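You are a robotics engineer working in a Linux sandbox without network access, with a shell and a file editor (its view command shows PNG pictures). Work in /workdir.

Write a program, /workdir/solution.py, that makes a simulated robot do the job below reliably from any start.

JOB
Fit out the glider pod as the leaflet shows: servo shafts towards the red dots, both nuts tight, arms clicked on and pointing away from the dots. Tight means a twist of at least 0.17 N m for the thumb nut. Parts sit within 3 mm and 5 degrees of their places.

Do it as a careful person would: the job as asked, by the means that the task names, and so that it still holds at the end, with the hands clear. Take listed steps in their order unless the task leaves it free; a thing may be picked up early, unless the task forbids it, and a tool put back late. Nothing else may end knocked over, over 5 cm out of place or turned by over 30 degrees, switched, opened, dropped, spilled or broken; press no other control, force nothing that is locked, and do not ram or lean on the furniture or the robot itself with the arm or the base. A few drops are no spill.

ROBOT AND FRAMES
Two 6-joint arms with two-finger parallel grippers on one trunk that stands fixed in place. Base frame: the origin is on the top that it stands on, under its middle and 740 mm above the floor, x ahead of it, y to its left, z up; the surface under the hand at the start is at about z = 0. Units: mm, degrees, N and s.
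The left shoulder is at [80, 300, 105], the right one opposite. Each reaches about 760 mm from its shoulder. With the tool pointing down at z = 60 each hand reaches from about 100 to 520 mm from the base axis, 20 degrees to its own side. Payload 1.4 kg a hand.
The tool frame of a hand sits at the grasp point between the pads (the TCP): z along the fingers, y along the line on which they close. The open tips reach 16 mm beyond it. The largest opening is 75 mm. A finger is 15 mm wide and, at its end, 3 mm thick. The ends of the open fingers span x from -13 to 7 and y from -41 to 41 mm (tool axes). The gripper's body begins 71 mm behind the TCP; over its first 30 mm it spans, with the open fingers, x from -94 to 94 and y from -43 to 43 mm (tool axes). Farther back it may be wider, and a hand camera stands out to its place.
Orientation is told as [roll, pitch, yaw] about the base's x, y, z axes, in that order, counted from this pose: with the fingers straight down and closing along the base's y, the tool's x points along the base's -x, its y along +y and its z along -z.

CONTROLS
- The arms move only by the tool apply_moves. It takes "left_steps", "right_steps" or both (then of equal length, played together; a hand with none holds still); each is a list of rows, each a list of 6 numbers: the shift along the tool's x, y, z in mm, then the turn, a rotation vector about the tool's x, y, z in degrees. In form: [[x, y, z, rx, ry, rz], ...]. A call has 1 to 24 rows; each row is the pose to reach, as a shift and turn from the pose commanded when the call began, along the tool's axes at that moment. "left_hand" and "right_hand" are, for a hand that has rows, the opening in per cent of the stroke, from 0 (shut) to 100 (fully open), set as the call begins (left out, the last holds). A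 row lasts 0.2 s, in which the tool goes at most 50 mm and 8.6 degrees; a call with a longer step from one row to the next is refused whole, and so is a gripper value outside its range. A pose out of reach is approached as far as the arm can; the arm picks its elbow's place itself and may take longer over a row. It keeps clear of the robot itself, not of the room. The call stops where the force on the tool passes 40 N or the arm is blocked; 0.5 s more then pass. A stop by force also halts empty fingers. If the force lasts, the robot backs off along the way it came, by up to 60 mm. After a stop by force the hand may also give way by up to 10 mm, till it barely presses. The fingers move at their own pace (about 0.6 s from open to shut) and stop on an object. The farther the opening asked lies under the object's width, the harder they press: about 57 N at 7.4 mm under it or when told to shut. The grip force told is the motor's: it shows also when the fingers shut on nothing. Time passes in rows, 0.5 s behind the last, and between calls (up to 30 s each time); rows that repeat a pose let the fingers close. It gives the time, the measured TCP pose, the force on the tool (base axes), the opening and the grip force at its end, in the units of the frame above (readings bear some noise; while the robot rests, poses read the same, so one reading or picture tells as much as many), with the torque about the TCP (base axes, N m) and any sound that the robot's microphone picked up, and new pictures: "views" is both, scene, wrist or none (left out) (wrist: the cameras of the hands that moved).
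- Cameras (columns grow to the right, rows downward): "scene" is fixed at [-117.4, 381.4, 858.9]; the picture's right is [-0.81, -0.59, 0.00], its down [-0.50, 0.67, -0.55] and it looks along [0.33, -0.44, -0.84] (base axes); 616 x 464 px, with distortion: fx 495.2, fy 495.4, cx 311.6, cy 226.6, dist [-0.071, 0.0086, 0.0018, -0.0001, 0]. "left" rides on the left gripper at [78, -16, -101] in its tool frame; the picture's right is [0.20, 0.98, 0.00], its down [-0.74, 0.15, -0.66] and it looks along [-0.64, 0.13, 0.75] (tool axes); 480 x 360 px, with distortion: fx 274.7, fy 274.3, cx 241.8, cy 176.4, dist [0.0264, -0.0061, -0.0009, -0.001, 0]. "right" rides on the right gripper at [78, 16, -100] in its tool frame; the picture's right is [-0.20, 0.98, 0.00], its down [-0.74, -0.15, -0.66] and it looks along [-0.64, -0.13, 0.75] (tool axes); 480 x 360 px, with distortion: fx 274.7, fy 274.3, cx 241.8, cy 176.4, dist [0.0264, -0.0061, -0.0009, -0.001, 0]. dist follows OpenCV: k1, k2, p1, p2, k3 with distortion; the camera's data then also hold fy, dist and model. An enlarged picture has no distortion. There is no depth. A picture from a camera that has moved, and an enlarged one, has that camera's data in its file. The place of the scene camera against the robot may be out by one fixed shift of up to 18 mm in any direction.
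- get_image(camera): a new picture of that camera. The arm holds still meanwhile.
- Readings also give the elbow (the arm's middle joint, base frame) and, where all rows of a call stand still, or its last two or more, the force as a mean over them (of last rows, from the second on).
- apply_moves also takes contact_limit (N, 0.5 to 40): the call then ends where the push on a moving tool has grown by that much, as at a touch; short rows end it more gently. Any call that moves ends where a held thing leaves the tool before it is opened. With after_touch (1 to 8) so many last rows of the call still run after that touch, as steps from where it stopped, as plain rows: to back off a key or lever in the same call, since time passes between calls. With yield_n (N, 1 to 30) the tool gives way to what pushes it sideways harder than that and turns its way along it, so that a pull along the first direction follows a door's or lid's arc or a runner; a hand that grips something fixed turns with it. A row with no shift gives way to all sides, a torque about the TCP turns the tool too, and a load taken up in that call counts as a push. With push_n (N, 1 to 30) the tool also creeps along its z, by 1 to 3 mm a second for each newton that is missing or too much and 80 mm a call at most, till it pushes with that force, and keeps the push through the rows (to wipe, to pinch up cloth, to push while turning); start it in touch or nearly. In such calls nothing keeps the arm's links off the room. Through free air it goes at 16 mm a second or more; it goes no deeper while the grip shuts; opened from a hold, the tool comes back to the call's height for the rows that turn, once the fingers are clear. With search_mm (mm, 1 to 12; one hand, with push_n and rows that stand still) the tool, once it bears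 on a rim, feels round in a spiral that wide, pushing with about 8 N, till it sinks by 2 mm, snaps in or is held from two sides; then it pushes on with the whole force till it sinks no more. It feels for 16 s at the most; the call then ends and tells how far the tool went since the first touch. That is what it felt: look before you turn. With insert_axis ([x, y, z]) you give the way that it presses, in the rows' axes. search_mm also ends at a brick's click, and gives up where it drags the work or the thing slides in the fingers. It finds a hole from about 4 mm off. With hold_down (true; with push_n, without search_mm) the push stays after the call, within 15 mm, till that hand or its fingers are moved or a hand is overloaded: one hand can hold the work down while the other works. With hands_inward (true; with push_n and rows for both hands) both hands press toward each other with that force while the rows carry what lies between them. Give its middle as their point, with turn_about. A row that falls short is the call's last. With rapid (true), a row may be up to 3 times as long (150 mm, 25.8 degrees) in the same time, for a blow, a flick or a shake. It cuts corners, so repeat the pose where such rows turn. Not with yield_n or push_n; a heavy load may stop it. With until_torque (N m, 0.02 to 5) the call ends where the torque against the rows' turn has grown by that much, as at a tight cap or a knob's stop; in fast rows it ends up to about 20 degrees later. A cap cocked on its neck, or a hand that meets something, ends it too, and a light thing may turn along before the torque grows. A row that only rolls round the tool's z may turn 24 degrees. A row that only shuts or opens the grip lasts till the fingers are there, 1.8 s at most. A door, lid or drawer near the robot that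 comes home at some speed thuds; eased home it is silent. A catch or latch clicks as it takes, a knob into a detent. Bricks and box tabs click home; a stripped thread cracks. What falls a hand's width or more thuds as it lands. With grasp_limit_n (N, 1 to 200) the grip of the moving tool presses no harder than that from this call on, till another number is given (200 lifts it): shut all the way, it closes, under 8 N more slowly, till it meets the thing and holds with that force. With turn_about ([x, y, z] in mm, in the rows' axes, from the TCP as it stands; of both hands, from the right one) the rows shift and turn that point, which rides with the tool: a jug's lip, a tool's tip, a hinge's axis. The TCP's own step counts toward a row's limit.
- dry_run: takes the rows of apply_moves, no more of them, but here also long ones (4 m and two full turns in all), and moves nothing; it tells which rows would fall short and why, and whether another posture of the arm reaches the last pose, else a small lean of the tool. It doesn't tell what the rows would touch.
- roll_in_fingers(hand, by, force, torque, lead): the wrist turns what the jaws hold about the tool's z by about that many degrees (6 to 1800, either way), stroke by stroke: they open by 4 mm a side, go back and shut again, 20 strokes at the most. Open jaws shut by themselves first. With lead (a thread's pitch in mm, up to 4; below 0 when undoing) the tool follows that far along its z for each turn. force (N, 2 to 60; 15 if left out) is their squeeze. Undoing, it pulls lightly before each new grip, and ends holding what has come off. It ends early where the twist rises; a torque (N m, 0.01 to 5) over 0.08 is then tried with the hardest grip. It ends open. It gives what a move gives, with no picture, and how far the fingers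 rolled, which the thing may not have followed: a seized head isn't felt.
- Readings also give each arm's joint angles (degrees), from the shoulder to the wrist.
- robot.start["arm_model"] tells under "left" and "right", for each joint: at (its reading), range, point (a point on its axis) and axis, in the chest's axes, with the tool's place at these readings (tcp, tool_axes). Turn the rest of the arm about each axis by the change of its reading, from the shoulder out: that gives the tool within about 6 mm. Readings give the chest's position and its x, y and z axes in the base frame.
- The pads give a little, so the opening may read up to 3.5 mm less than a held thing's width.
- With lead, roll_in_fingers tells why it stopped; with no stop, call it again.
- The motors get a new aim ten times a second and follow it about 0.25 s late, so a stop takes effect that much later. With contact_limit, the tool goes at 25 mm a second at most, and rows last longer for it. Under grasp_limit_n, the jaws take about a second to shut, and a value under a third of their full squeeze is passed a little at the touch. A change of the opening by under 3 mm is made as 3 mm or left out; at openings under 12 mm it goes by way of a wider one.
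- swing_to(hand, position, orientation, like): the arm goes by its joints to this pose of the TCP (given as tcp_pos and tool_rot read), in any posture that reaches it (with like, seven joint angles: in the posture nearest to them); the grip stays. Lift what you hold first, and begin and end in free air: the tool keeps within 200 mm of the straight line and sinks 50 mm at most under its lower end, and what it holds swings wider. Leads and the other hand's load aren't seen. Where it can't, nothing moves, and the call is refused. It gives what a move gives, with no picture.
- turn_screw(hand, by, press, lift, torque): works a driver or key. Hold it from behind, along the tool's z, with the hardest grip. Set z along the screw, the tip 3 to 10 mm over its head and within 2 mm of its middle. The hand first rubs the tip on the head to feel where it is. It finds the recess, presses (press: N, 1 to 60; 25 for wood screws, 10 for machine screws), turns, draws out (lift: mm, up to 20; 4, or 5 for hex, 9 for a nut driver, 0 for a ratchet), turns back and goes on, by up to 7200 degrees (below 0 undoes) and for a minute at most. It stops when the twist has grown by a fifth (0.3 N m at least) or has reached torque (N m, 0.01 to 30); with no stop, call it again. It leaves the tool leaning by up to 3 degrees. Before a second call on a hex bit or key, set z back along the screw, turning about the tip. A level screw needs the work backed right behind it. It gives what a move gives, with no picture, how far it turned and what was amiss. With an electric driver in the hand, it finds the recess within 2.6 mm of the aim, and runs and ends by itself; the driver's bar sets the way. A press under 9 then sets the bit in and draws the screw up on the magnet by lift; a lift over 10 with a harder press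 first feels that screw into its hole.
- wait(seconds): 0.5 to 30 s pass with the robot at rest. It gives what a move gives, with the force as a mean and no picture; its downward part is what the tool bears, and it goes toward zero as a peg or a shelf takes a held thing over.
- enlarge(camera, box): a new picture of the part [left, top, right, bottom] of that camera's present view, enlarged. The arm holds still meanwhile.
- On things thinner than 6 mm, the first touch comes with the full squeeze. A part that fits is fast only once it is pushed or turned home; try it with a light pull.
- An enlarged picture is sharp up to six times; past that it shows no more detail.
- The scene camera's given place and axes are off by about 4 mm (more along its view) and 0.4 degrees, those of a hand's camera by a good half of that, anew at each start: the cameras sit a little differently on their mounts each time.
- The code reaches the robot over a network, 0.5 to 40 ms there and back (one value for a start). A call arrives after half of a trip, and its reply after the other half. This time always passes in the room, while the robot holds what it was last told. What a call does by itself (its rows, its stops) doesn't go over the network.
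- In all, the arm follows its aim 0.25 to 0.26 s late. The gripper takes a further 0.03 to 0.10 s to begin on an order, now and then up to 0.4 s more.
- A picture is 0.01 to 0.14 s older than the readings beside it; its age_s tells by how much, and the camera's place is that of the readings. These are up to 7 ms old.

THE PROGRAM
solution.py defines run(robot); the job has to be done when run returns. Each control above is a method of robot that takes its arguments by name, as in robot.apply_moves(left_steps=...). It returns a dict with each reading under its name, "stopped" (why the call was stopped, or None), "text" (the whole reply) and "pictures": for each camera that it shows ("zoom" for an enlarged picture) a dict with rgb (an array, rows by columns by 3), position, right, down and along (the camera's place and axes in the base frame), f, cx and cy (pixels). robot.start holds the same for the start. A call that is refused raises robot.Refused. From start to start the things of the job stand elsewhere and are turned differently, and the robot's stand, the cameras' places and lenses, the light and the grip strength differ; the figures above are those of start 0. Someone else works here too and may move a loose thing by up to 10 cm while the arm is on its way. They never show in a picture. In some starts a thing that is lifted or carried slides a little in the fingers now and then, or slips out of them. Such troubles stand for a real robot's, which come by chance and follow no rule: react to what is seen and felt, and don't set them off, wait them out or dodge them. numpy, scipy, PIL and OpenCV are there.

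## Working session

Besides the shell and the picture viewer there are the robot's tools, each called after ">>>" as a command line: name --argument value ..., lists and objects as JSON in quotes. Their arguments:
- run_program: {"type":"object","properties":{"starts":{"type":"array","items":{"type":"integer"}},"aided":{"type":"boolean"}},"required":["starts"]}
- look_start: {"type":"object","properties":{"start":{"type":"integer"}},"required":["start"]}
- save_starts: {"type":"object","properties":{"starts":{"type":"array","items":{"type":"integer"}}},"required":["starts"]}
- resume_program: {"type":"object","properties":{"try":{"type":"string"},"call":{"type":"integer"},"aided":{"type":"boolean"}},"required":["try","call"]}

Start 0 reads:
t: 0.0
left_tcp_pos: [397.2, 297.4, 113.5]
left_tool_rot: [-0.1, 1.3, 0.0]
left_ft_force: [-0.7, -0.6, 0.3]
left_moment: [0.02, -0.02, 0.0]
left_gripper_width: 75.0
left_grasp_force: 0.1
left_joint angles: [0.3, 25.8, 0.0, 75.7, 79.9, 89.9, 0.4]
left_elbow: [195.0, 298.9, 343.1]
right_tcp_pos: [398.6, -297.2, 120.3]
right_tool_rot: [0.2, 1.6, 0.2]
right_ft_force: [-0.5, -0.9, -0.4]
right_moment: [-0.01, -0.05, -0.01]
right_gripper_width: 75.0
right_grasp_force: 0.1
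right_joint angles: [0.4, 26.4, 0.0, 73.3, 81.9, 89.8, 0.1]
right_elbow: [197.1, -298.9, 342.1]
chest position: [-0.2, 0.0, 105.0]
chest axes: [[1.0, 0.0, 0.0], [0.0, 1.0, 0.0], [0.0, 0.0, 1.0]]
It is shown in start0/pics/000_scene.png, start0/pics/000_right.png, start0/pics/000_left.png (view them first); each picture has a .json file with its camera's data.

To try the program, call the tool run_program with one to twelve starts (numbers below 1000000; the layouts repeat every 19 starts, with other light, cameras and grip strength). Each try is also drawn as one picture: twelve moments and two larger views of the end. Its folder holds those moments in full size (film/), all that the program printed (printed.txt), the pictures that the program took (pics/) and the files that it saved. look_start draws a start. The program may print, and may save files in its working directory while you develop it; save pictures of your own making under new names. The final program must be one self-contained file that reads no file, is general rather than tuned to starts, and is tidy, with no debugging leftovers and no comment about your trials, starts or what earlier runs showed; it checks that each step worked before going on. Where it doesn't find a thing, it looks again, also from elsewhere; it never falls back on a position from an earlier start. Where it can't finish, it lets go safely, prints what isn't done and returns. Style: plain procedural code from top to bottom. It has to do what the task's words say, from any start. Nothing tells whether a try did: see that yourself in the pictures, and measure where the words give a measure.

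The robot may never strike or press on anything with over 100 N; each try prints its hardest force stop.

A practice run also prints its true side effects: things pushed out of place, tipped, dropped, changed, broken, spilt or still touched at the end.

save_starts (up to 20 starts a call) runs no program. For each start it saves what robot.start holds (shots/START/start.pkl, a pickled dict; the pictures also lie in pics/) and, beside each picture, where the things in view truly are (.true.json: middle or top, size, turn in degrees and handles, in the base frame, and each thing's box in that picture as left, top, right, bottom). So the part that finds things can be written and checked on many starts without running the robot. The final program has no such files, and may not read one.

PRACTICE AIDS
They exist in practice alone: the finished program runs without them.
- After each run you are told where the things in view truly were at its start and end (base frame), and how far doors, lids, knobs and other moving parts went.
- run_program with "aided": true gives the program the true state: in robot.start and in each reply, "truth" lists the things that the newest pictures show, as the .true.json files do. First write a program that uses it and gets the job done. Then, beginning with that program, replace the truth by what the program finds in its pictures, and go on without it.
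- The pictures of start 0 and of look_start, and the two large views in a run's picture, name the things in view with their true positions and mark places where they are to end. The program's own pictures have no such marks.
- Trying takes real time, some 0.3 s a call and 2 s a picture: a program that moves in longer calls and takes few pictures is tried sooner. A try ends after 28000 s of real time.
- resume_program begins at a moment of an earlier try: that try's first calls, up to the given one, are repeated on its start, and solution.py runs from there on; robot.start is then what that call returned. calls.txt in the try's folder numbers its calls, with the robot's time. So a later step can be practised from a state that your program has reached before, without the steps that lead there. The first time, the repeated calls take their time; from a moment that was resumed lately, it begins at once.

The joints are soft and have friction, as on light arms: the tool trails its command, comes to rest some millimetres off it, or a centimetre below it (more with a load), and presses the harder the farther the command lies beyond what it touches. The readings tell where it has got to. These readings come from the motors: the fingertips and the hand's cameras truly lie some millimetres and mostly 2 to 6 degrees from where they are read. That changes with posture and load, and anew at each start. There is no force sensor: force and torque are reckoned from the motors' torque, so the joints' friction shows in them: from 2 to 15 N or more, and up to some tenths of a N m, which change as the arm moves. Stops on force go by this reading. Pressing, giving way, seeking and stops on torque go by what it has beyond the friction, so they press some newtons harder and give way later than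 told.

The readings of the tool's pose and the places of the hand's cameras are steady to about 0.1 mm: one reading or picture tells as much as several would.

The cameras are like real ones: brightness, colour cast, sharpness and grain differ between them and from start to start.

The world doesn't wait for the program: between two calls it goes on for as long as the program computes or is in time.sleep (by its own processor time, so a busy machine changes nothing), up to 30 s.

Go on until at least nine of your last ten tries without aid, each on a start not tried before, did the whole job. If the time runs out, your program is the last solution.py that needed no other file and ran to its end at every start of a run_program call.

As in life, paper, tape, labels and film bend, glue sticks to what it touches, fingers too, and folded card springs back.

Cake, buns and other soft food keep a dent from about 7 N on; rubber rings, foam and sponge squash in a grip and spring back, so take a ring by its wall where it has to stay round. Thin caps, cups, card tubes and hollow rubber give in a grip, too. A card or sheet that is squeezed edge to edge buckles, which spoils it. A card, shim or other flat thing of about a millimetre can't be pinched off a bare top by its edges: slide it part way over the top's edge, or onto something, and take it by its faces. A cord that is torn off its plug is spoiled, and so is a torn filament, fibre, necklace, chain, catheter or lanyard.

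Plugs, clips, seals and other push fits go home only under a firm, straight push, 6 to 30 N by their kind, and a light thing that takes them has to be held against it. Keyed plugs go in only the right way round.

```bash
cd /workdir && ls -laR . | head -50 && cat start0/pics/*.json; nproc; free -g; python3 -V
```

```text
.:
total 16
drwxr-xr-x  4 agent agent 4096 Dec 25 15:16 .
drwxr-xr-x 22 root  root  4096 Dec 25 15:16 ..
drwxr-xr-x  2 agent agent 4096 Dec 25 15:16 pics
drwxr-xr-x  3 agent agent 4096 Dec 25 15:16 start0

./pics:
total 8
drwxr-xr-x 2 agent agent 4096 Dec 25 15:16 .
drwxr-xr-x 4 agent agent 4096 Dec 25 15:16 ..

./start0:
total 12
drwxr-xr-x 3 agent agent 4096 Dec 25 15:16 .
drwxr-xr-x 4 agent agent 4096 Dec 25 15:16 ..
drwxr-xr-x 2 agent agent 4096 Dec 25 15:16 pics

./start0/pics:
total 900
drwxr-xr-x 2 agent agent   4096 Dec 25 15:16 .
drwxr-xr-x 3 agent agent   4096 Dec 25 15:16 ..
-rw-r--r-- 1 agent agent    273 Jan  1  1970 000_left.json
-rw-r--r-- 1 agent agent 218880 Jan  1  1970 000_left.png
-rw-r--r-- 1 agent agent    277 Jan  1  1970 000_right.json
-rw-r--r-- 1 agent agent 170358 Jan  1  1970 000_right.png
-rw-r--r-- 1 agent agent    272 Jan  1  1970 000_scene.json
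-rw-r--r-- 1 agent agent 506720 Jan  1  1970 000_scene.png
{"position": [322.5, 280.8, 215.7], "right": [-0.2027, 0.9793, 0.0012], "down": [0.7538, 0.1553, 0.6385], "along": [0.625, 0.1304, -0.7696], "f": 274.7, "cx": 241.8, "cy": 176.4, "fy": 274.3, "dist": [0.0264, -0.0061, -0.0009, -0.001, 0], "model": "radial", "age_s": 0.023}{"position": [322.3, -282.0, 223.7], "right": [0.2007, 0.9796, -0.0039], "down": [0.7567, -0.1525, 0.6357], "along": [0.6222, -0.1305, -0.7719], "f": 274.7, "cx": 241.8, "cy": 176.4, "fy": 274.3, "dist": [0.0264, -0.0061, -0.0009, -0.001, 0], "model": "radial", "age_s": 0.053}{"position": [-117.4, 381.4, 858.9], "right": [-0.805, -0.5932, 0.0], "down": [-0.4955, 0.6724, -0.55], "along": [0.3262, -0.4427, -0.8352], "f": 495.2, "cx": 311.6, "cy": 226.6, "fy": 495.4, "dist": [-0.071, 0.0086, 0.0018, -0.0001, 0], "model": "radial", "age_s": 0.062}2
               total        used        free      shared  buff/cache   available
Mem:               3           0           3           0           0           3
Swap:              0           0           0
Python 3.13.15
```

View /workdir/start0/pics/000_scene.png

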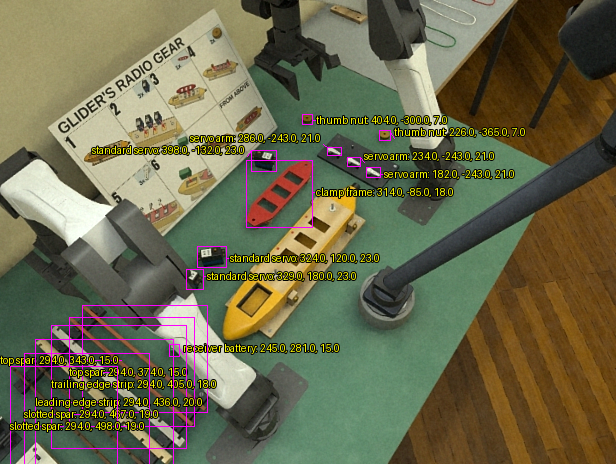

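View /workdir/start0/pics/000_right.png

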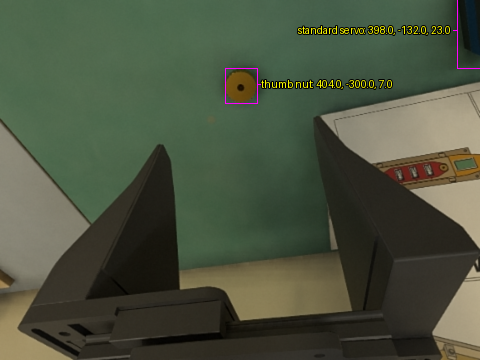

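View /workdir/start0/pics/000_left.png

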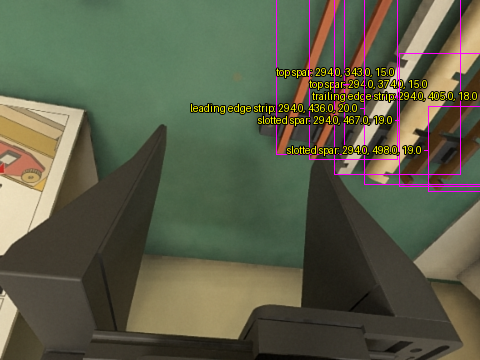

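>>> save_starts --starts '[0,1,2,3,4,5,6,7,8,9,10,11,12,13,14,15,16,17,18]'

```text
shots/0: start.pkl, pics/000_scene.true.json, pics/000_right.true.json, pics/000_left.true.json
shots/1: start.pkl, pics/000_scene.true.json, pics/000_right.true.json, pics/000_left.true.json
shots/2: start.pkl, pics/000_scene.true.json, pics/000_right.true.json, pics/000_left.true.json
shots/3: start.pkl, pics/000_scene.true.json, pics/000_right.true.json, pics/000_left.true.json
shots/4: start.pkl, pics/000_scene.true.json, pics/000_right.true.json, pics/000_left.true.json
shots/5: start.pkl, pics/000_scene.true.json, pics/000_right.true.json, pics/000_left.true.json
shots/6: start.pkl, pics/000_scene.true.json, pics/000_right.true.json, pics/000_left.true.json
shots/7: start.pkl, pics/000_scene.true.json, pics/000_right.true.json, pics/000_left.true.json
shots/8: start.pkl, pics/000_scene.true.json, pics/000_right.true.json, pics/000_left.true.json
shots/9: start.pkl, pics/000_scene.true.json, pics/000_right.true.json, pics/000_left.true.json
shots/10: start.pkl, pics/000_scene.true.json, pics/000_right.true.json, pics/000_left.true.json
shots/11: start.pkl, pics/000_scene.true.json, pics/000_right.true.json, pics/000_left.true.json
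shots/12: start.pkl, pics/000_scene.true.json, pics/000_right.true.json, pics/000_left.true.json
shots/13: start.pkl, pics/000_scene.true.json, pics/000_right.true.json, pics/000_left.true.json
shots/14: start.pkl, pics/000_scene.true.json, pics/000_right.true.json, pics/000_left.true.json
shots/15: start.pkl, pics/000_scene.true.json, pics/000_right.true.json, pics/000_left.true.json
shots/16: start.pkl, pics/000_scene.true.json, pics/000_right.true.json, pics/000_left.true.json
shots/17: start.pkl, pics/000_scene.true.json, pics/000_right.true.json, pics/000_left.true.json
shots/18: start.pkl, pics/000_scene.true.json, pics/000_right.true.json, pics/000_left.true.json
```

>>> look_start --start 1

```text
t: 0.0
left_tcp_pos: [396.6, 296.7, 114.0]
left_tool_rot: [-0.2, 1.6, 0.0]
left_ft_force: [0.0, -0.4, -0.7]
left_moment: [-0.02, -0.02, 0.03]
left_gripper_width: 74.9
left_grasp_force: 0.1
left_joint angles: [0.4, 25.8, 0.0, 75.7, 80.1, 89.8, 0.4]
left_elbow: [195.1, 299.1, 342.9]
right_tcp_pos: [397.7, -297.6, 120.8]
right_tool_rot: [0.2, 1.7, 0.0]
right_ft_force: [0.7, -0.1, 0.3]
right_moment: [0.02, -0.04, 0.0]
right_gripper_width: 74.9
right_grasp_force: 0.0
right_joint angles: [0.3, 26.4, 0.0, 73.3, 82.1, 89.8, 0.3]
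right_elbow: [197.0, -299.0, 342.0]
chest position: [-0.0, 0.0, 105.1]
chest axes: [[1.0, 0.0, 0.0], [0.0, 1.0, 0.0], [0.0, 0.0, 1.0]]
pictures: runs/002_start1/pics/000_scene.png, runs/002_start1/pics/000_right.png, runs/002_start1/pics/000_left.png
```

```bash
cd /workdir && cat shots/0/pics/000_scene.true.json; echo; ls shots/0/pics; python3 -c "
import pickle
d=pickle.load(open('shots/0/start.pkl','rb'))
for k,v in d.items():
    if k=='pictures':
        for c,p in v.items(): print(c,{kk:(vv.shape if kk=='rgb' else vv) for kk,vv in p.items()})
    else: print(k,repr(v))
"; pip list 2>/dev/null
```

```text
{"time_s": 0.0, "things": [{"name": "standard servo", "centre": [398.0, -132.0, 23.0], "size": [20.0, 54.0, 46.0], "yaw": -71.0, "tilt": 0, "foot_top_z": [0.0, 46.0], "box": [251, 150, 276, 171]}, {"name": "standard servo", "centre": [329.0, 180.0, 23.0], "size": [20.0, 54.0, 46.0], "yaw": -80.0, "tilt": 0, "foot_top_z": [0.0, 46.0], "box": [186, 269, 203, 289]}, {"name": "standard servo", "centre": [324.0, 120.0, 23.0], "size": [20.0, 54.0, 46.0], "yaw": 137.0, "tilt": 0, "foot_top_z": [0.0, 46.0], "box": [197, 246, 226, 267]}, {"name": "clamp frame", "centre": [314.0, -85.0, 18.0], "size": [202.0, 56.0, 4.0], "yaw": -90.0, "tilt": 0, "foot_top_z": [16.0, 20.0], "box": [246, 160, 312, 227]}, {"name": "receiver battery", "centre": [245.0, 281.0, 15.0], "size": [52.0, 29.0, 29.0], "yaw": -135.0, "tilt": 0, "foot_top_z": [0.0, 29.0], "box": [169, 344, 179, 356]}, {"name": "servo arm", "centre": [182.0, -243.0, 21.0], "size": [12.0, 33.0, 10.0], "yaw": -90.0, "tilt": 0, "foot_top_z": [16.0, 26.0], "box": [366, 167, 380, 177]}, {"name": "servo arm", "centre": [234.0, -243.0, 21.0], "size": [12.0, 33.0, 10.0], "yaw": -90.0, "tilt": 0, "foot_top_z": [16.0, 26.0], "box":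 [347, 157, 360, 166]}, {"name": "servo arm", "centre": [286.0, -243.0, 21.0], "size": [12.0, 33.0, 10.0], "yaw": -90.0, "tilt": 0, "foot_top_z": [16.0, 26.0], "box": [327, 147, 341, 155]}, {"name": "thumb nut", "centre": [404.0, -300.0, 7.0], "size": [25.0, 24.0, 13.0], "yaw": 134.0, "tilt": 0, "foot_top_z": [0.0, 13.0], "box": [302, 114, 312, 124]}, {"name": "thumb nut", "centre": [226.0, -365.0, 7.0], "size": [25.0, 24.0, 13.0], "yaw": -72.0, "tilt": 0, "foot_top_z": [0.0, 13.0], "box": [379, 130, 390, 140]}, {"name": "top spar", "centre": [294.0, 343.0, 15.0], "size": [312.0, 6.0, 6.0], "yaw": 0.0, "tilt": 0, "foot_top_z": [12.0, 18.0], "box": [82, 305, 207, 412]}, {"name": "top spar", "centre": [294.0, 374.0, 15.0], "size": [312.0, 6.0, 6.0], "yaw": 0.0, "tilt": 0, "foot_top_z": [12.0, 18.0], "box": [69, 317, 194, 426]}, {"name": "trailing edge strip", "centre": [294.0, 405.0, 18.0], "size": [328.0, 13.0, 12.0], "yaw": 0.0, "tilt": 0, "foot_top_z": [12.0, 24.0], "box": [51, 325, 186, 448]}, {"name": "leading edge strip", "centre": [294.0, 436.0, 20.0], "size": [328.0, 14.0, 16.0], "yaw": 0.0, "tilt": 0, "foot_top_z": [12.0, 28.0], "box": [35, 339, 173, 465]}, {"name": "slotted spar", "centre": [294.0, 467.0, 19.0], "size": [328.0, 4.0, 14.0], "yaw": 0.0, "tilt": 0, "foot_top_z": [12.0, 26.0], "box": [24, 353, 149, 469]}, {"name": "slotted spar", "centre": [294.0, 498.0, 19.0], "size": [328.0, 4.0, 14.0], "yaw": 0.0, "tilt": 0, "foot_top_z": [12.0, 26.0], "box": [10, 366, 117, 469]}]}
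000_left.json
000_left.png
000_left.true.json
000_right.json
000_right.png
000_right.true.json
000_scene.json
000_scene.png
000_scene.true.json
stopped None
text 't: 0.0\nleft_tcp_pos: [397.2, 297.4, 113.5]\nleft_tool_rot: [-0.1, 1.3, 0.0]\nleft_ft_force: [-0.7, -0.6, 0.3]\nleft_moment: [0.02, -0.02, 0.0]\nleft_gripper_width: 75.0\nleft_grasp_force: 0.1\nleft_joint angles: [0.3, 25.8, 0.0, 75.7, 79.9, 89.9, 0.4]\nleft_elbow: [195.0, 298.9, 343.1]\nright_tcp_pos: [398.6, -297.2, 120.3]\nright_tool_rot: [0.2, 1.6, 0.2]\nright_ft_force: [-0.5, -0.9, -0.4]\nright_moment: [-0.01, -0.05, -0.01]\nright_gripper_width: 75.0\nright_grasp_force: 0.1\nright_joint angles: [0.4, 26.4, 0.0, 73.3, 81.9, 89.8, 0.1]\nright_elbow: [197.1, -298.9, 342.1]\nchest position: [-0.2, 0.0, 105.0]\nchest axes: [[1.0, 0.0, 0.0], [0.0, 1.0, 0.0], [0.0, 0.0, 1.0]]'
t 0.0
left_tcp_pos [397.2, 297.4, 113.5]
left_tool_rot [-0.1, 1.3, 0.0]
left_ft_force [-0.7, -0.6, 0.3]
left_moment [0.02, -0.02, 0.0]
left_gripper_width 75.0
left_grasp_force 0.1
left_joint angles [0.3, 25.8, 0.0, 75.7, 79.9, 89.9, 0.4]
left_elbow [195.0, 298.9, 343.1]
right_tcp_pos [398.6, -297.2, 120.3]
right_tool_rot [0.2, 1.6, 0.2]
right_ft_force [-0.5, -0.9, -0.4]
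right_moment [-0.01, -0.05, -0.01]
right_gripper_width 75.0
right_grasp_force 0.1
right_joint angles [0.4, 26.4, 0.0, 73.3, 81.9, 89.8, 0.1]
right_elbow [197.1, -298.9, 342.1]
chest position [-0.2, 0.0, 105.0]
chest axes [[1.0, 0.0, 0.0], [0.0, 1.0, 0.0], [0.0, 0.0, 1.0]]
scene {'position': array([-117.4,  381.4,  858.9]), 'right': array([-0.805 , -0.5932,  0.    ]), 'down': array([-0.4955,  0.6724, -0.55  ]), 'along': array([ 0.3262, -0.4427, -0.8352]), 'f': 495.2, 'cx': 311.6, 'cy': 226.6, 'fy': 495.4, 'dist': array([-0.071 ,  0.0086,  0.0018, -0.0001,  0.    ]), 'model': 'radial', 'age_s': 0.062, 'rgb': (464, 616, 3)}
right {'position': array([ 322.3, -282. ,  223.7]), 'right': array([ 0.2007,  0.9796, -0.0039]), 'down': array([ 0.7567, -0.1525,  0.6357]), 'along': array([ 0.6222, -0.1305, -0.7719]), 'f': 274.7, 'cx': 241.8, 'cy': 176.4, 'fy': 274.3, 'dist': array([ 0.0264, -0.0061, -0.0009, -0.001 ,  0.    ]), 'model': 'radial', 'age_s': 0.053, 'rgb': (360, 480, 3)}
left {'position': array([322.5, 280.8, 215.7]), 'right': array([-0.2027,  0.9793,  0.0012]), 'down': array([0.7538, 0.1553, 0.6385]), 'along': array([ 0.625 ,  0.1304, -0.7696]), 'f': 274.7, 'cx': 241.8, 'cy': 176.4, 'fy': 274.3, 'dist': array([ 0.0264, -0.0061, -0.0009, -0.001 ,  0.    ]), 'model': 'radial', 'age_s': 0.023, 'rgb': (360, 480, 3)}
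arm_model {'left': {'at': [0.34, 25.78, 0.0, 75.71, 79.85, 89.88, 0.37], 'range': [[-148.0, 173.0], [-88.0, 118.0], [0.0, 0.0], [2.0, 175.0], [-88.0, 88.0], [2.0, 178.0], [-118.0, 118.0]], 'point': [[60.0, 300.0, -40.9], [80.0, 299.9, 0.0], [80.0, 299.9, 0.0], [194.8, 299.2, 237.8], [446.9, 297.7, 247.8], [484.6, 297.5, 172.8], [444.3, 297.7, 138.5]], 'axis': [[0.0, 0.0, -1.0], [0.0059, 1.0, 0.0], [0.0, 0.0, 0.0], [0.0059, 1.0, 0.0], [0.0059, 1.0, 0.0], [0.9997, -0.0059, -0.0234], [0.0234, 0.002, 0.9997]], 'slides': [False, False, False, False, False, False, False], 'tcp': [397.2, 297.4, 8.5], 'tool_axes': [[-0.9997, -0.0006, 0.0234], [-0.0007, 1.0, -0.002], [-0.0234, -0.002, -0.9997]]}, 'right': {'at': [0.35, 26.37, 0.0, 73.33, 81.86, 89.8, 0.14], 'range': [[-148.0, 173.0], [-88.0, 118.0], [0.0, 0.0], [2.0, 175.0], [-88.0, 88.0], [2.0, 178.0], [-118.0, 118.0]], 'point': [[60.0, -300.0, -40.9], [80.0, -299.9, 0.0], [80.0, -299.9, 0.0], [197.3, -299.1, 236.6], [448.9, -297.6, 254.4], [486.3, -297.4, 179.4], [445.9, -297.5, 145.2]], 'axis': [[0.0, 0.0, 1.0], [-0.0062, 1.0, 0.0], [0.0, 0.0, 0.0], [-0.0062, 1.0, 0.0], [-0.0062, 1.0, 0.0], [-0.9996, -0.0062, 0.0272], [-0.0272, 0.0034, -0.9996]], 'slides': [False, False, False, False, False, False, False], 'tcp': [398.3, -297.2, 15.4], 'tool_axes': [[-0.9996, -0.0037, 0.0272], [-0.0036, 1.0, 0.0035], [-0.0272, 0.0034, -0.9996]]}}
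```

View /workdir/runs/002_start1/pics/000_scene.png

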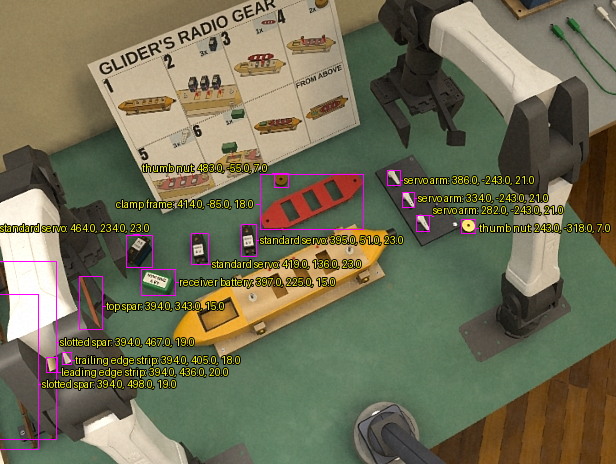

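```bash
cd /workdir && mkdir -p tmp && cat > tmp/mont.py <<'E'
import pickle,numpy as np,json
from PIL import Image
for g in range(0,19,6):
    ims=[pickle.load(open(f'shots/{s}/start.pkl','rb'))['scene']['rgb'] for s in range(g,min(19,g+6))]
    while len(ims)<6: ims.append(ims[0]*0)
    Image.fromarray(np.vstack([np.hstack(ims[:3]),np.hstack(ims[3:])])).save(f'tmp/m{g}.png')
for s in range(19):
    d=pickle.load(open(f'shots/{s}/start.pkl','rb'))
    print(s,d['scene']['position'],d['scene']['f'],d['left']['f'],d['left_tcp_pos'],d['right_tcp_pos'],d['chest position'])
    for t in json.load(open(f'shots/{s}/pics/000_scene.true.json'))['things']:
        if 'spar' in t['name'] or 'strip' in t['name']: continue
        print('    ',t['name'],t['centre'],t['size'],t['yaw'],t['tilt'],{k:v for k,v in t.items() if k not in('name','centre','size','yaw','tilt','box','foot_top_z')})
E
python3 tmp/mont.py
```

```text
Traceback (most recent call last):
  File "/workdir/tmp/mont.py", line 4, in <module>
    ims=[pickle.load(open(f'shots/{s}/start.pkl','rb'))['scene']['rgb'] for s in range(g,min(19,g+6))]
         ~~~~~~~~~~~~~~~~~~~~~~~~~~~~~~~~~~~~~~~~~~~~~~^^^^^^^^^
KeyError: 'scene'
```

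View /workdir/tmp/m0.png

```text
The path /workdir/tmp/m0.png does not exist. Please provide a valid path.
```

```bash
cd /workdir && sed -i "s/\['scene'\]/['pictures']['scene']/g; s/d\['left'\]/d['pictures']['left']/" tmp/mont.py && python3 tmp/mont.py
```

```text
0 [-117.4  381.4  858.9] 495.2 274.7 [397.2, 297.4, 113.5] [398.6, -297.2, 120.3] [-0.2, 0.0, 105.0]
     standard servo [398.0, -132.0, 23.0] [20.0, 54.0, 46.0] -71.0 0 {}
     standard servo [329.0, 180.0, 23.0] [20.0, 54.0, 46.0] -80.0 0 {}
     standard servo [324.0, 120.0, 23.0] [20.0, 54.0, 46.0] 137.0 0 {}
     clamp frame [314.0, -85.0, 18.0] [202.0, 56.0, 4.0] -90.0 0 {}
     receiver battery [245.0, 281.0, 15.0] [52.0, 29.0, 29.0] -135.0 0 {}
     servo arm [182.0, -243.0, 21.0] [12.0, 33.0, 10.0] -90.0 0 {}
     servo arm [234.0, -243.0, 21.0] [12.0, 33.0, 10.0] -90.0 0 {}
     servo arm [286.0, -243.0, 21.0] [12.0, 33.0, 10.0] -90.0 0 {}
     thumb nut [404.0, -300.0, 7.0] [25.0, 24.0, 13.0] 134.0 0 {}
     thumb nut [226.0, -365.0, 7.0] [25.0, 24.0, 13.0] -72.0 0 {}
1 [  9.2 126.2 932.3] 556.8 274.7 [396.6, 296.7, 114.0] [397.7, -297.6, 120.8] [-0.0, 0.0, 105.1]
     standard servo [464.0, 234.0, 23.0] [20.0, 54.0, 46.0] 32.0 0 {}
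     standard servo [395.0, 51.0, 23.0] [20.0, 54.0, 46.0] -107.0 0 {}
     standard servo [419.0, 136.0, 23.0] [20.0, 54.0, 46.0] -106.0 0 {}
     clamp frame [414.0, -85.0, 18.0] [202.0, 56.0, 4.0] -90.0 0 {}
     receiver battery [397.0, 225.0, 15.0] [52.0, 29.0, 29.0] 45.0 0 {}
     servo arm [282.0, -243.0, 21.0] [12.0, 33.0, 10.0] -90.0 0 {}
     servo arm [334.0, -243.0, 21.0] [12.0, 33.0, 10.0] -90.0 0 {}
     servo arm [386.0, -243.0, 21.0] [12.0, 33.0, 10.0] -90.0 0 {}
     thumb nut [483.0, -55.0, 7.0] [25.0, 24.0, 13.0] 13.0 0 {}
     thumb nut [243.0, -318.0, 7.0] [25.0, 24.0, 13.0] -38.0 0 {}
2 [145.1 459.8 861.3] 541.6 274.7 [397.6, 297.3, 116.7] [398.6, -296.6, 120.0] [0.1, -0.1, 104.9]
     standard servo [388.0, 82.0, 23.0] [20.0, 54.0, 46.0] 47.0 0 {}
     standard servo [323.0, 241.0, 23.0] [20.0, 54.0, 46.0] -85.0 0 {}
     standard servo [341.0, -197.0, 23.0] [20.0, 54.0, 46.0] -41.0 0 {}
     clamp frame [414.0, -85.0, 18.0] [202.0, 56.0, 4.0] -90.0 0 {}
     receiver battery [511.0, 268.0, 15.0] [52.0, 29.0, 29.0] -158.0 0 {}
     servo arm [282.0, -243.0, 21.0] [12.0, 33.0, 10.0] -90.0 0 {}
     servo arm [334.0, -243.0, 21.0] [12.0, 33.0, 10.0] -90.0 0 {}
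     servo arm [386.0, -243.0, 21.0] [12.0, 33.0, 10.0] -90.0 0 {}
     thumb nut [191.0, -229.0, 7.0] [25.0, 24.0, 13.0] 152.0 0 {}
     thumb nut [472.0, -175.0, 7.0] [25.0, 24.0, 13.0] -85.0 0 {}
3 [-181.6  365.7  878.3] 555.8 274.7 [394.0, 297.0, 114.0] [397.6, -297.1, 120.1] [0.1, -0.2, 105.3]
     standard servo [152.0, 159.0, 23.0] [20.0, 54.0, 46.0] -113.0 0 {}
     standard servo [307.0, 97.0, 23.0] [20.0, 54.0, 46.0] 35.0 0 {}
     standard servo [401.0, -82.0, 23.0] [20.0, 54.0, 46.0] 45.0 0 {}
     clamp frame [314.0, -185.0, 18.0] [202.0, 56.0, 4.0] -90.0 0 {}
     receiver battery [289.0, -37.0, 15.0] [52.0, 29.0, 29.0] 66.0 0 {}
     servo arm [182.0, -343.0, 21.0] [12.0, 33.0, 10.0] -90.0 0 {}
     servo arm [234.0, -343.0, 21.0] [12.0, 33.0, 10.0] -90.0 0 {}
     servo arm [286.0, -343.0, 21.0] [12.0, 33.0, 10.0] -90.0 0 {}
     thumb nut [241.0, -278.0, 7.0] [25.0, 24.0, 13.0] -135.0 0 {}
     thumb nut [380.0, -350.0, 7.0] [25.0, 24.0, 13.0] -139.0 0 {}
4 [-68.2 408.4 846.8] 586.8 274.7 [399.1, 296.9, 114.8] [398.1, -296.8, 120.8] [0.0, 0.0, 104.8]
     standard servo [403.0, -26.0, 23.0] [20.0, 54.0, 46.0] 162.0 0 {}
     standard servo [346.0, 158.0, 23.0] [20.0, 54.0, 46.0] -53.0 0 {}
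     standard servo [477.0, 23.0, 23.0] [20.0, 54.0, 46.0] -149.0 0 {}
     clamp frame [414.0, -185.0, 18.0] [202.0, 56.0, 4.0] -90.0 0 {}
     receiver battery [487.0, 98.0, 15.0] [52.0, 29.0, 29.0] 79.0 0 {}
     servo arm [282.0, -343.0, 21.0] [12.0, 33.0, 10.0] -90.0 0 {}
     servo arm [334.0, -343.0, 21.0] [12.0, 33.0, 10.0] -90.0 0 {}
     servo arm [386.0, -343.0, 21.0] [12.0, 33.0, 10.0] -90.0 0 {}
     thumb nut [466.0, -384.0, 7.0] [25.0, 24.0, 13.0] 119.0 0 {}
     thumb nut [221.0, -276.0, 7.0] [25.0, 24.0, 13.0] 153.0 0 {}
5 [ -552.9 -1191.7   975.7] 586.8 274.7 [397.7, 296.9, 113.4] [398.0, -297.6, 120.8] [-0.1, -0.0, 105.0]
     standard servo [408.0, 261.0, 23.0] [20.0, 54.0, 46.0] 137.0 0 {}
     standard servo [337.0, 189.0, 23.0] [20.0, 54.0, 46.0] -28.0 0 {}
     standard servo [264.0, 288.0, 23.0] [20.0, 54.0, 46.0] 23.0 0 {}
     clamp frame [314.0, -85.0, 18.0] [202.0, 56.0, 4.0] -90.0 0 {}
     receiver battery [300.0, 97.0, 15.0] [52.0, 29.0, 29.0] -119.0 0 {}
     servo arm [234.0, -243.0, 21.0] [12.0, 33.0, 10.0] -90.0 0 {}
     servo arm [286.0, -243.0, 21.0] [12.0, 33.0, 10.0] -90.0 0 {}
     thumb nut [275.0, -360.0, 7.0] [25.0, 24.0, 13.0] 73.0 0 {}
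     thumb nut [411.0, -44.0, 7.0] [25.0, 24.0, 13.0] -101.0 0 {}
     glider leaflet [544.0, -6.0, 133.0] [420.0, 193.0, 265.0] -88.0 0 {}
6 [-156.6  -75.5 1328.1] 586.8 274.7 [397.9, 296.7, 119.3] [396.9, -297.1, 124.0] [0.1, -0.1, 105.0]
     standard servo [451.0, 36.0, 23.0] [20.0, 54.0, 46.0] -123.0 0 {}
     standard servo [308.0, 164.0, 23.0] [20.0, 54.0, 46.0] 163.0 0 {}
     standard servo [507.0, 335.0, 23.0] [20.0, 54.0, 46.0] 77.0 0 {}
     clamp frame [364.0, -35.0, 18.0] [202.0, 56.0, 4.0] -90.0 0 {}
     receiver battery [417.0, 265.0, 15.0] [52.0, 29.0, 29.0] 14.0 0 {}
     servo arm [232.0, -193.0, 21.0] [12.0, 33.0, 10.0] -90.0 0 {}
     servo arm [284.0, -193.0, 21.0] [12.0, 33.0, 10.0] -90.0 0 {}
     servo arm [336.0, -193.0, 21.0] [12.0, 33.0, 10.0] -90.0 0 {}
     thumb nut [356.0, 103.0, 7.0] [25.0, 24.0, 13.0] -13.0 0 {}
     thumb nut [52.0, -100.0, 7.0] [25.0, 24.0, 13.0] 97.0 0 {}
7 [-377.2 -753.2  737.7] 586.8 274.7 [395.0, 297.5, 114.0] [398.4, -297.0, 120.6] [-0.0, 0.1, 104.9]
     standard servo [303.0, 262.0, 23.0] [20.0, 54.0, 46.0] -162.0 0 {}
     standard servo [482.0, 133.0, 23.0] [20.0, 54.0, 46.0] -111.0 0 {}
     standard servo [389.0, 95.0, 23.0] [20.0, 54.0, 46.0] -35.0 0 {}
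     clamp frame [414.0, -85.0, 18.0] [202.0, 56.0, 4.0] -90.0 0 {}
     servo arm [282.0, -243.0, 21.0] [12.0, 33.0, 10.0] -90.0 0 {}
     servo arm [334.0, -243.0, 21.0] [12.0, 33.0, 10.0] -90.0 0 {}
     servo arm [386.0, -243.0, 21.0] [12.0, 33.0, 10.0] -90.0 0 {}
     thumb nut [496.0, -155.0, 7.0] [25.0, 24.0, 13.0] -139.0 0 {}
     thumb nut [357.0, -166.0, 7.0] [25.0, 24.0, 13.0] -6.0 0 {}
     wing joiner rod [467.0, 625.0, 24.0] [130.0, 8.0, 8.0] -90.0 7 {}
8 [ 94.6 415.4 873.4] 586.8 274.7 [397.5, 296.9, 108.8] [398.3, -296.6, 118.8] [-0.1, -0.1, 105.1]
     standard servo [490.0, -164.0, 23.0] [20.0, 54.0, 46.0] -151.0 0 {}
     standard servo [367.0, 82.0, 23.0] [20.0, 54.0, 46.0] 112.0 0 {}
     standard servo [461.0, 178.0, 23.0] [20.0, 54.0, 46.0] -161.0 0 {}
     clamp frame [414.0, -185.0, 18.0] [202.0, 56.0, 4.0] -90.0 0 {}
     receiver battery [482.0, -291.0, 15.0] [52.0, 29.0, 29.0] -88.0 0 {}
     servo arm [282.0, -343.0, 21.0] [12.0, 33.0, 10.0] -90.0 0 {}
     servo arm [334.0, -343.0, 21.0] [12.0, 33.0, 10.0] -90.0 0 {}
     servo arm [386.0, -343.0, 21.0] [12.0, 33.0, 10.0] -90.0 0 {}
     thumb nut [104.0, -134.0, 7.0] [25.0, 24.0, 13.0] 0.0 0 {}
     thumb nut [205.0, -477.0, 7.0] [25.0, 24.0, 13.0] 158.0 0 {}
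9 [134.3 321.2 971.5] 541.7 274.7 [398.4, 296.9, 113.6] [398.3, -297.0, 120.3] [-0.1, 0.0, 105.1]
     standard servo [529.0, 341.0, 23.0] [20.0, 54.0, 46.0] -118.0 0 {}
     standard servo [430.0, 380.0, 23.0] [20.0, 54.0, 46.0] 89.0 0 {}
     standard servo [406.0, 174.0, 23.0] [20.0, 54.0, 46.0] -73.0 0 {}
     clamp frame [414.0, 15.0, 18.0] [202.0, 56.0, 4.0] -90.0 0 {}
     receiver battery [493.0, 171.0, 15.0] [52.0, 29.0, 29.0] 129.0 0 {}
     servo arm [282.0, -143.0, 21.0] [12.0, 33.0, 10.0] -90.0 0 {}
     servo arm [334.0, -143.0, 21.0] [12.0, 33.0, 10.0] -90.0 0 {}
     servo arm [386.0, -143.0, 21.0] [12.0, 33.0, 10.0] -90.0 0 {}
     thumb nut [352.0, -281.0, 7.0] [25.0, 24.0, 13.0] 131.0 0 {}
     thumb nut [488.0, -92.0, 7.0] [25.0, 24.0, 13.0] 81.0 0 {}
10 [  11.3 -200.1 1004.9] 460.3 274.7 [397.2, 296.7, 111.6] [398.1, -297.0, 120.4] [-0.0, -0.0, 105.1]
     standard servo [350.0, 331.0, 23.0] [20.0, 54.0, 46.0] -117.0 0 {}
     standard servo [397.0, 216.0, 23.0] [20.0, 54.0, 46.0] 125.0 0 {}
     standard servo [546.0, 315.0, 23.0] [20.0, 54.0, 46.0] -169.0 0 {}
     clamp frame [414.0, -35.0, 18.0] [202.0, 56.0, 4.0] -90.0 0 {}
     receiver battery [267.0, 314.0, 15.0] [52.0, 29.0, 29.0] -20.0 0 {}
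     servo arm [282.0, -193.0, 21.0] [12.0, 33.0, 10.0] -90.0 0 {}
     servo arm [334.0, -193.0, 21.0] [12.0, 33.0, 10.0] -90.0 0 {}
     servo arm [386.0, -193.0, 21.0] [12.0, 33.0, 10.0] -90.0 0 {}
     thumb nut [475.0, -190.0, 7.0] [25.0, 24.0, 13.0] -93.0 0 {}
     glider leaflet [626.0, 37.0, 133.0] [420.0, 193.0, 265.0] -89.0 0 {}
11 [-378.2 1238.9  962.4] 586.8 274.7 [396.7, 297.3, 113.6] [397.2, -297.3, 121.3] [0.0, -0.1, 105.0]
     standard servo [355.0, 378.0, 23.0] [20.0, 54.0, 46.0] -128.0 0 {}
     standard servo [438.0, 341.0, 23.0] [20.0, 54.0, 46.0] -5.0 0 {}
     standard servo [472.0, 127.0, 23.0] [20.0, 54.0, 46.0] 4.0 0 {}
     clamp frame [414.0, 15.0, 18.0] [202.0, 56.0, 4.0] -90.0 0 {}
     receiver battery [391.0, 184.0, 15.0] [52.0, 29.0, 29.0] -105.0 0 {}
     servo arm [282.0, -143.0, 21.0] [12.0, 33.0, 10.0] -90.0 0 {}
     servo arm [334.0, -143.0, 21.0] [12.0, 33.0, 10.0] -90.0 0 {}
     servo arm [386.0, -143.0, 21.0] [12.0, 33.0, 10.0] -90.0 0 {}
     thumb nut [335.0, -179.0, 15.0] [25.0, 24.0, 13.0] -165.0 0 {}
     glider leaflet [654.0, 115.0, 133.0] [420.0, 193.0, 265.0] -90.0 0 {}
12 [   7.2  -76.1 1036.3] 586.8 274.7 [398.1, 297.2, 103.3] [398.5, -297.0, 120.6] [-0.1, 0.2, 104.9]
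     standard servo [440.0, 201.0, 23.0] [20.0, 54.0, 46.0] -95.0 0 {}
     standard servo [474.0, 320.0, 23.0] [20.0, 54.0, 46.0] -139.0 0 {}
     standard servo [101.0, 48.0, 23.0] [20.0, 54.0, 46.0] -68.0 0 {}
     clamp frame [414.0, 15.0, 18.0] [202.0, 56.0, 4.0] -90.0 0 {}
     receiver battery [492.0, -66.0, 15.0] [52.0, 29.0, 29.0] 27.0 0 {}
     servo arm [282.0, -143.0, 21.0] [12.0, 33.0, 10.0] -90.0 0 {}
     servo arm [334.0, -143.0, 21.0] [12.0, 33.0, 10.0] -90.0 0 {}
     servo arm [386.0, -143.0, 21.0] [12.0, 33.0, 10.0] -90.0 0 {}
     thumb nut [149.0, -111.0, 7.0] [25.0, 24.0, 13.0] -177.0 0 {}
     thumb nut [498.0, -146.0, 7.0] [25.0, 24.0, 13.0] -54.0 0 {}
13 [ -6.6 -97.2 916.6] 503.6 274.7 [396.2, 296.9, 113.3] [398.5, -296.8, 120.2] [0.0, 0.1, 105.2]
     standard servo [323.0, 294.0, 23.0] [20.0, 54.0, 46.0] 1.0 0 {}
     standard servo [480.0, 20.0, 23.0] [20.0, 54.0, 46.0] -157.0 0 {}
     standard servo [389.0, 197.0, 23.0] [20.0, 54.0, 46.0] -15.0 0 {}
     clamp frame [414.0, -35.0, 18.0] [202.0, 56.0, 4.0] -90.0 0 {}
     receiver battery [452.0, 181.0, 15.0] [52.0, 29.0, 29.0] 108.0 0 {}
     servo arm [282.0, -193.0, 21.0] [12.0, 33.0, 10.0] -90.0 0 {}
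     servo arm [334.0, -193.0, 21.0] [12.0, 33.0, 10.0] -90.0 0 {}
     servo arm [386.0, -193.0, 21.0] [12.0, 33.0, 10.0] -90.0 0 {}
     thumb nut [411.0, -247.0, 15.0] [25.0, 24.0, 13.0] 14.0 0 {}
     thumb nut [336.0, -123.0, 7.0] [25.0, 24.0, 13.0] 151.0 0 {}
14 [-336.6  635.7 1009.5] 586.8 274.7 [396.9, 297.1, 113.5] [398.5, -296.9, 120.0] [0.1, -0.0, 105.0]
     standard servo [294.0, 269.0, 23.0] [20.0, 54.0, 46.0] -69.0 0 {}
     standard servo [398.0, 82.0, 23.0] [20.0, 54.0, 46.0] -25.0 0 {}
     standard servo [349.0, -248.0, 23.0] [20.0, 54.0, 46.0] 105.0 0 {}
     clamp frame [314.0, -85.0, 18.0] [202.0, 56.0, 4.0] -90.0 0 {}
     receiver battery [405.0, 218.0, 15.0] [52.0, 29.0, 29.0] 173.0 0 {}
     servo arm [182.0, -243.0, 21.0] [12.0, 33.0, 10.0] -90.0 0 {}
     servo arm [234.0, -243.0, 21.0] [12.0, 33.0, 10.0] -90.0 0 {}
     servo arm [286.0, -243.0, 21.0] [12.0, 33.0, 10.0] -90.0 0 {}
     thumb nut [227.0, -306.0, 15.0] [25.0, 24.0, 13.0] 144.0 0 {}
     glider leaflet [538.0, -63.0, 133.0] [420.0, 193.0, 265.0] -90.0 0 {}
15 [-312.8  497.6 1151.3] 586.8 274.7 [394.8, 297.1, 114.1] [398.4, -297.0, 120.3] [-0.2, -0.0, 105.0]
     standard servo [254.0, -94.0, 23.0] [20.0, 54.0, 46.0] 7.0 0 {}
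     standard servo [390.0, 26.0, 23.0] [20.0, 54.0, 46.0] -77.0 0 {}
     standard servo [397.0, -142.0, 23.0] [20.0, 54.0, 46.0] 43.0 0 {}
     clamp frame [314.0, -135.0, 18.0] [202.0, 56.0, 4.0] -90.0 0 {}
     receiver battery [310.0, 74.0, 15.0] [52.0, 29.0, 29.0] -171.0 0 {}
     servo arm [182.0, -293.0, 21.0] [12.0, 33.0, 10.0] -90.0 0 {}
     servo arm [234.0, -293.0, 21.0] [12.0, 33.0, 10.0] -90.0 0 {}
     servo arm [286.0, -293.0, 21.0] [12.0, 33.0, 10.0] -90.0 0 {}
     thumb nut [365.0, -339.0, 7.0] [25.0, 24.0, 13.0] -3.0 0 {}
     thumb nut [377.0, -219.0, 7.0] [25.0, 24.0, 13.0] 94.0 0 {}
16 [-227.5 -860.5  904.3] 586.8 274.7 [395.5, 297.0, 104.9] [398.6, -297.4, 119.5] [-0.0, -0.0, 105.1]
     standard servo [508.0, 136.0, 23.0] [20.0, 54.0, 46.0] -23.0 0 {}
     standard servo [380.0, 176.0, 23.0] [20.0, 54.0, 46.0] -162.0 0 {}
     clamp frame [414.0, -135.0, 18.0] [202.0, 56.0, 4.0] -90.0 0 {}
     receiver battery [483.0, 239.0, 15.0] [52.0, 29.0, 29.0] 20.0 0 {}
     servo arm [282.0, -293.0, 21.0] [12.0, 33.0, 10.0] -90.0 0 {}
     servo arm [334.0, -293.0, 21.0] [12.0, 33.0, 10.0] -90.0 0 {}
     servo arm [386.0, -293.0, 21.0] [12.0, 33.0, 10.0] -90.0 0 {}
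     thumb nut [207.0, -399.0, 7.0] [25.0, 24.0, 13.0] 122.0 0 {}
     thumb nut [467.0, -303.0, 7.0] [25.0, 24.0, 13.0] 161.0 0 {}
     glider leaflet [627.0, -156.0, 133.0] [420.0, 193.0, 265.0] -85.0 0 {}
17 [-27.1  -6.2 993.5] 537.2 274.7 [396.9, 296.5, 113.6] [398.0, -297.1, 121.0] [-0.1, -0.2, 105.1]
     standard servo [256.0, 293.0, 23.0] [20.0, 54.0, 46.0] 45.0 0 {}
     standard servo [258.0, 108.0, 23.0] [20.0, 54.0, 46.0] 21.0 0 {}
     standard servo [320.0, 121.0, 23.0] [20.0, 54.0, 46.0] -161.0 0 {}
     clamp frame [314.0, -85.0, 18.0] [202.0, 56.0, 4.0] -90.0 0 {}
     receiver battery [290.0, 211.0, 15.0] [52.0, 29.0, 29.0] -170.0 0 {}
     servo arm [182.0, -243.0, 21.0] [12.0, 33.0, 10.0] -90.0 0 {}
     servo arm [234.0, -243.0, 21.0] [12.0, 33.0, 10.0] -90.0 0 {}
     servo arm [286.0, -243.0, 21.0] [12.0, 33.0, 10.0] -90.0 0 {}
     thumb nut [121.0, -199.0, 7.0] [25.0, 24.0, 13.0] -40.0 0 {}
     glider leaflet [527.0, 70.0, 133.0] [420.0, 193.0, 265.0] -96.0 0 {}
18 [ 3.00e-01 -1.06e+02  9.41e+02] 540.8 274.7 [396.5, 297.0, 113.7] [398.4, -297.0, 120.3] [0.2, 0.1, 105.1]
     standard servo [479.0, 274.0, 23.0] [20.0, 54.0, 46.0] -33.0 0 {}
     standard servo [448.0, 53.0, 23.0] [20.0, 54.0, 46.0] 102.0 0 {}
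     standard servo [348.0, 233.0, 23.0] [20.0, 54.0, 46.0] -174.0 0 {}
     clamp frame [414.0, -85.0, 18.0] [202.0, 56.0, 4.0] -90.0 0 {}
     receiver battery [494.0, -7.0, 15.0] [52.0, 29.0, 29.0] -125.0 0 {}
     servo arm [282.0, -243.0, 21.0] [12.0, 33.0, 10.0] -90.0 0 {}
     servo arm [334.0, -243.0, 21.0] [12.0, 33.0, 10.0] -90.0 0 {}
     servo arm [386.0, -243.0, 21.0] [12.0, 33.0, 10.0] -90.0 0 {}
     thumb nut [206.0, -199.0, 7.0] [25.0, 24.0, 13.0] 34.0 0 {}
     thumb nut [268.0, -281.0, 15.0] [25.0, 24.0, 13.0] -109.0 0 {}
```

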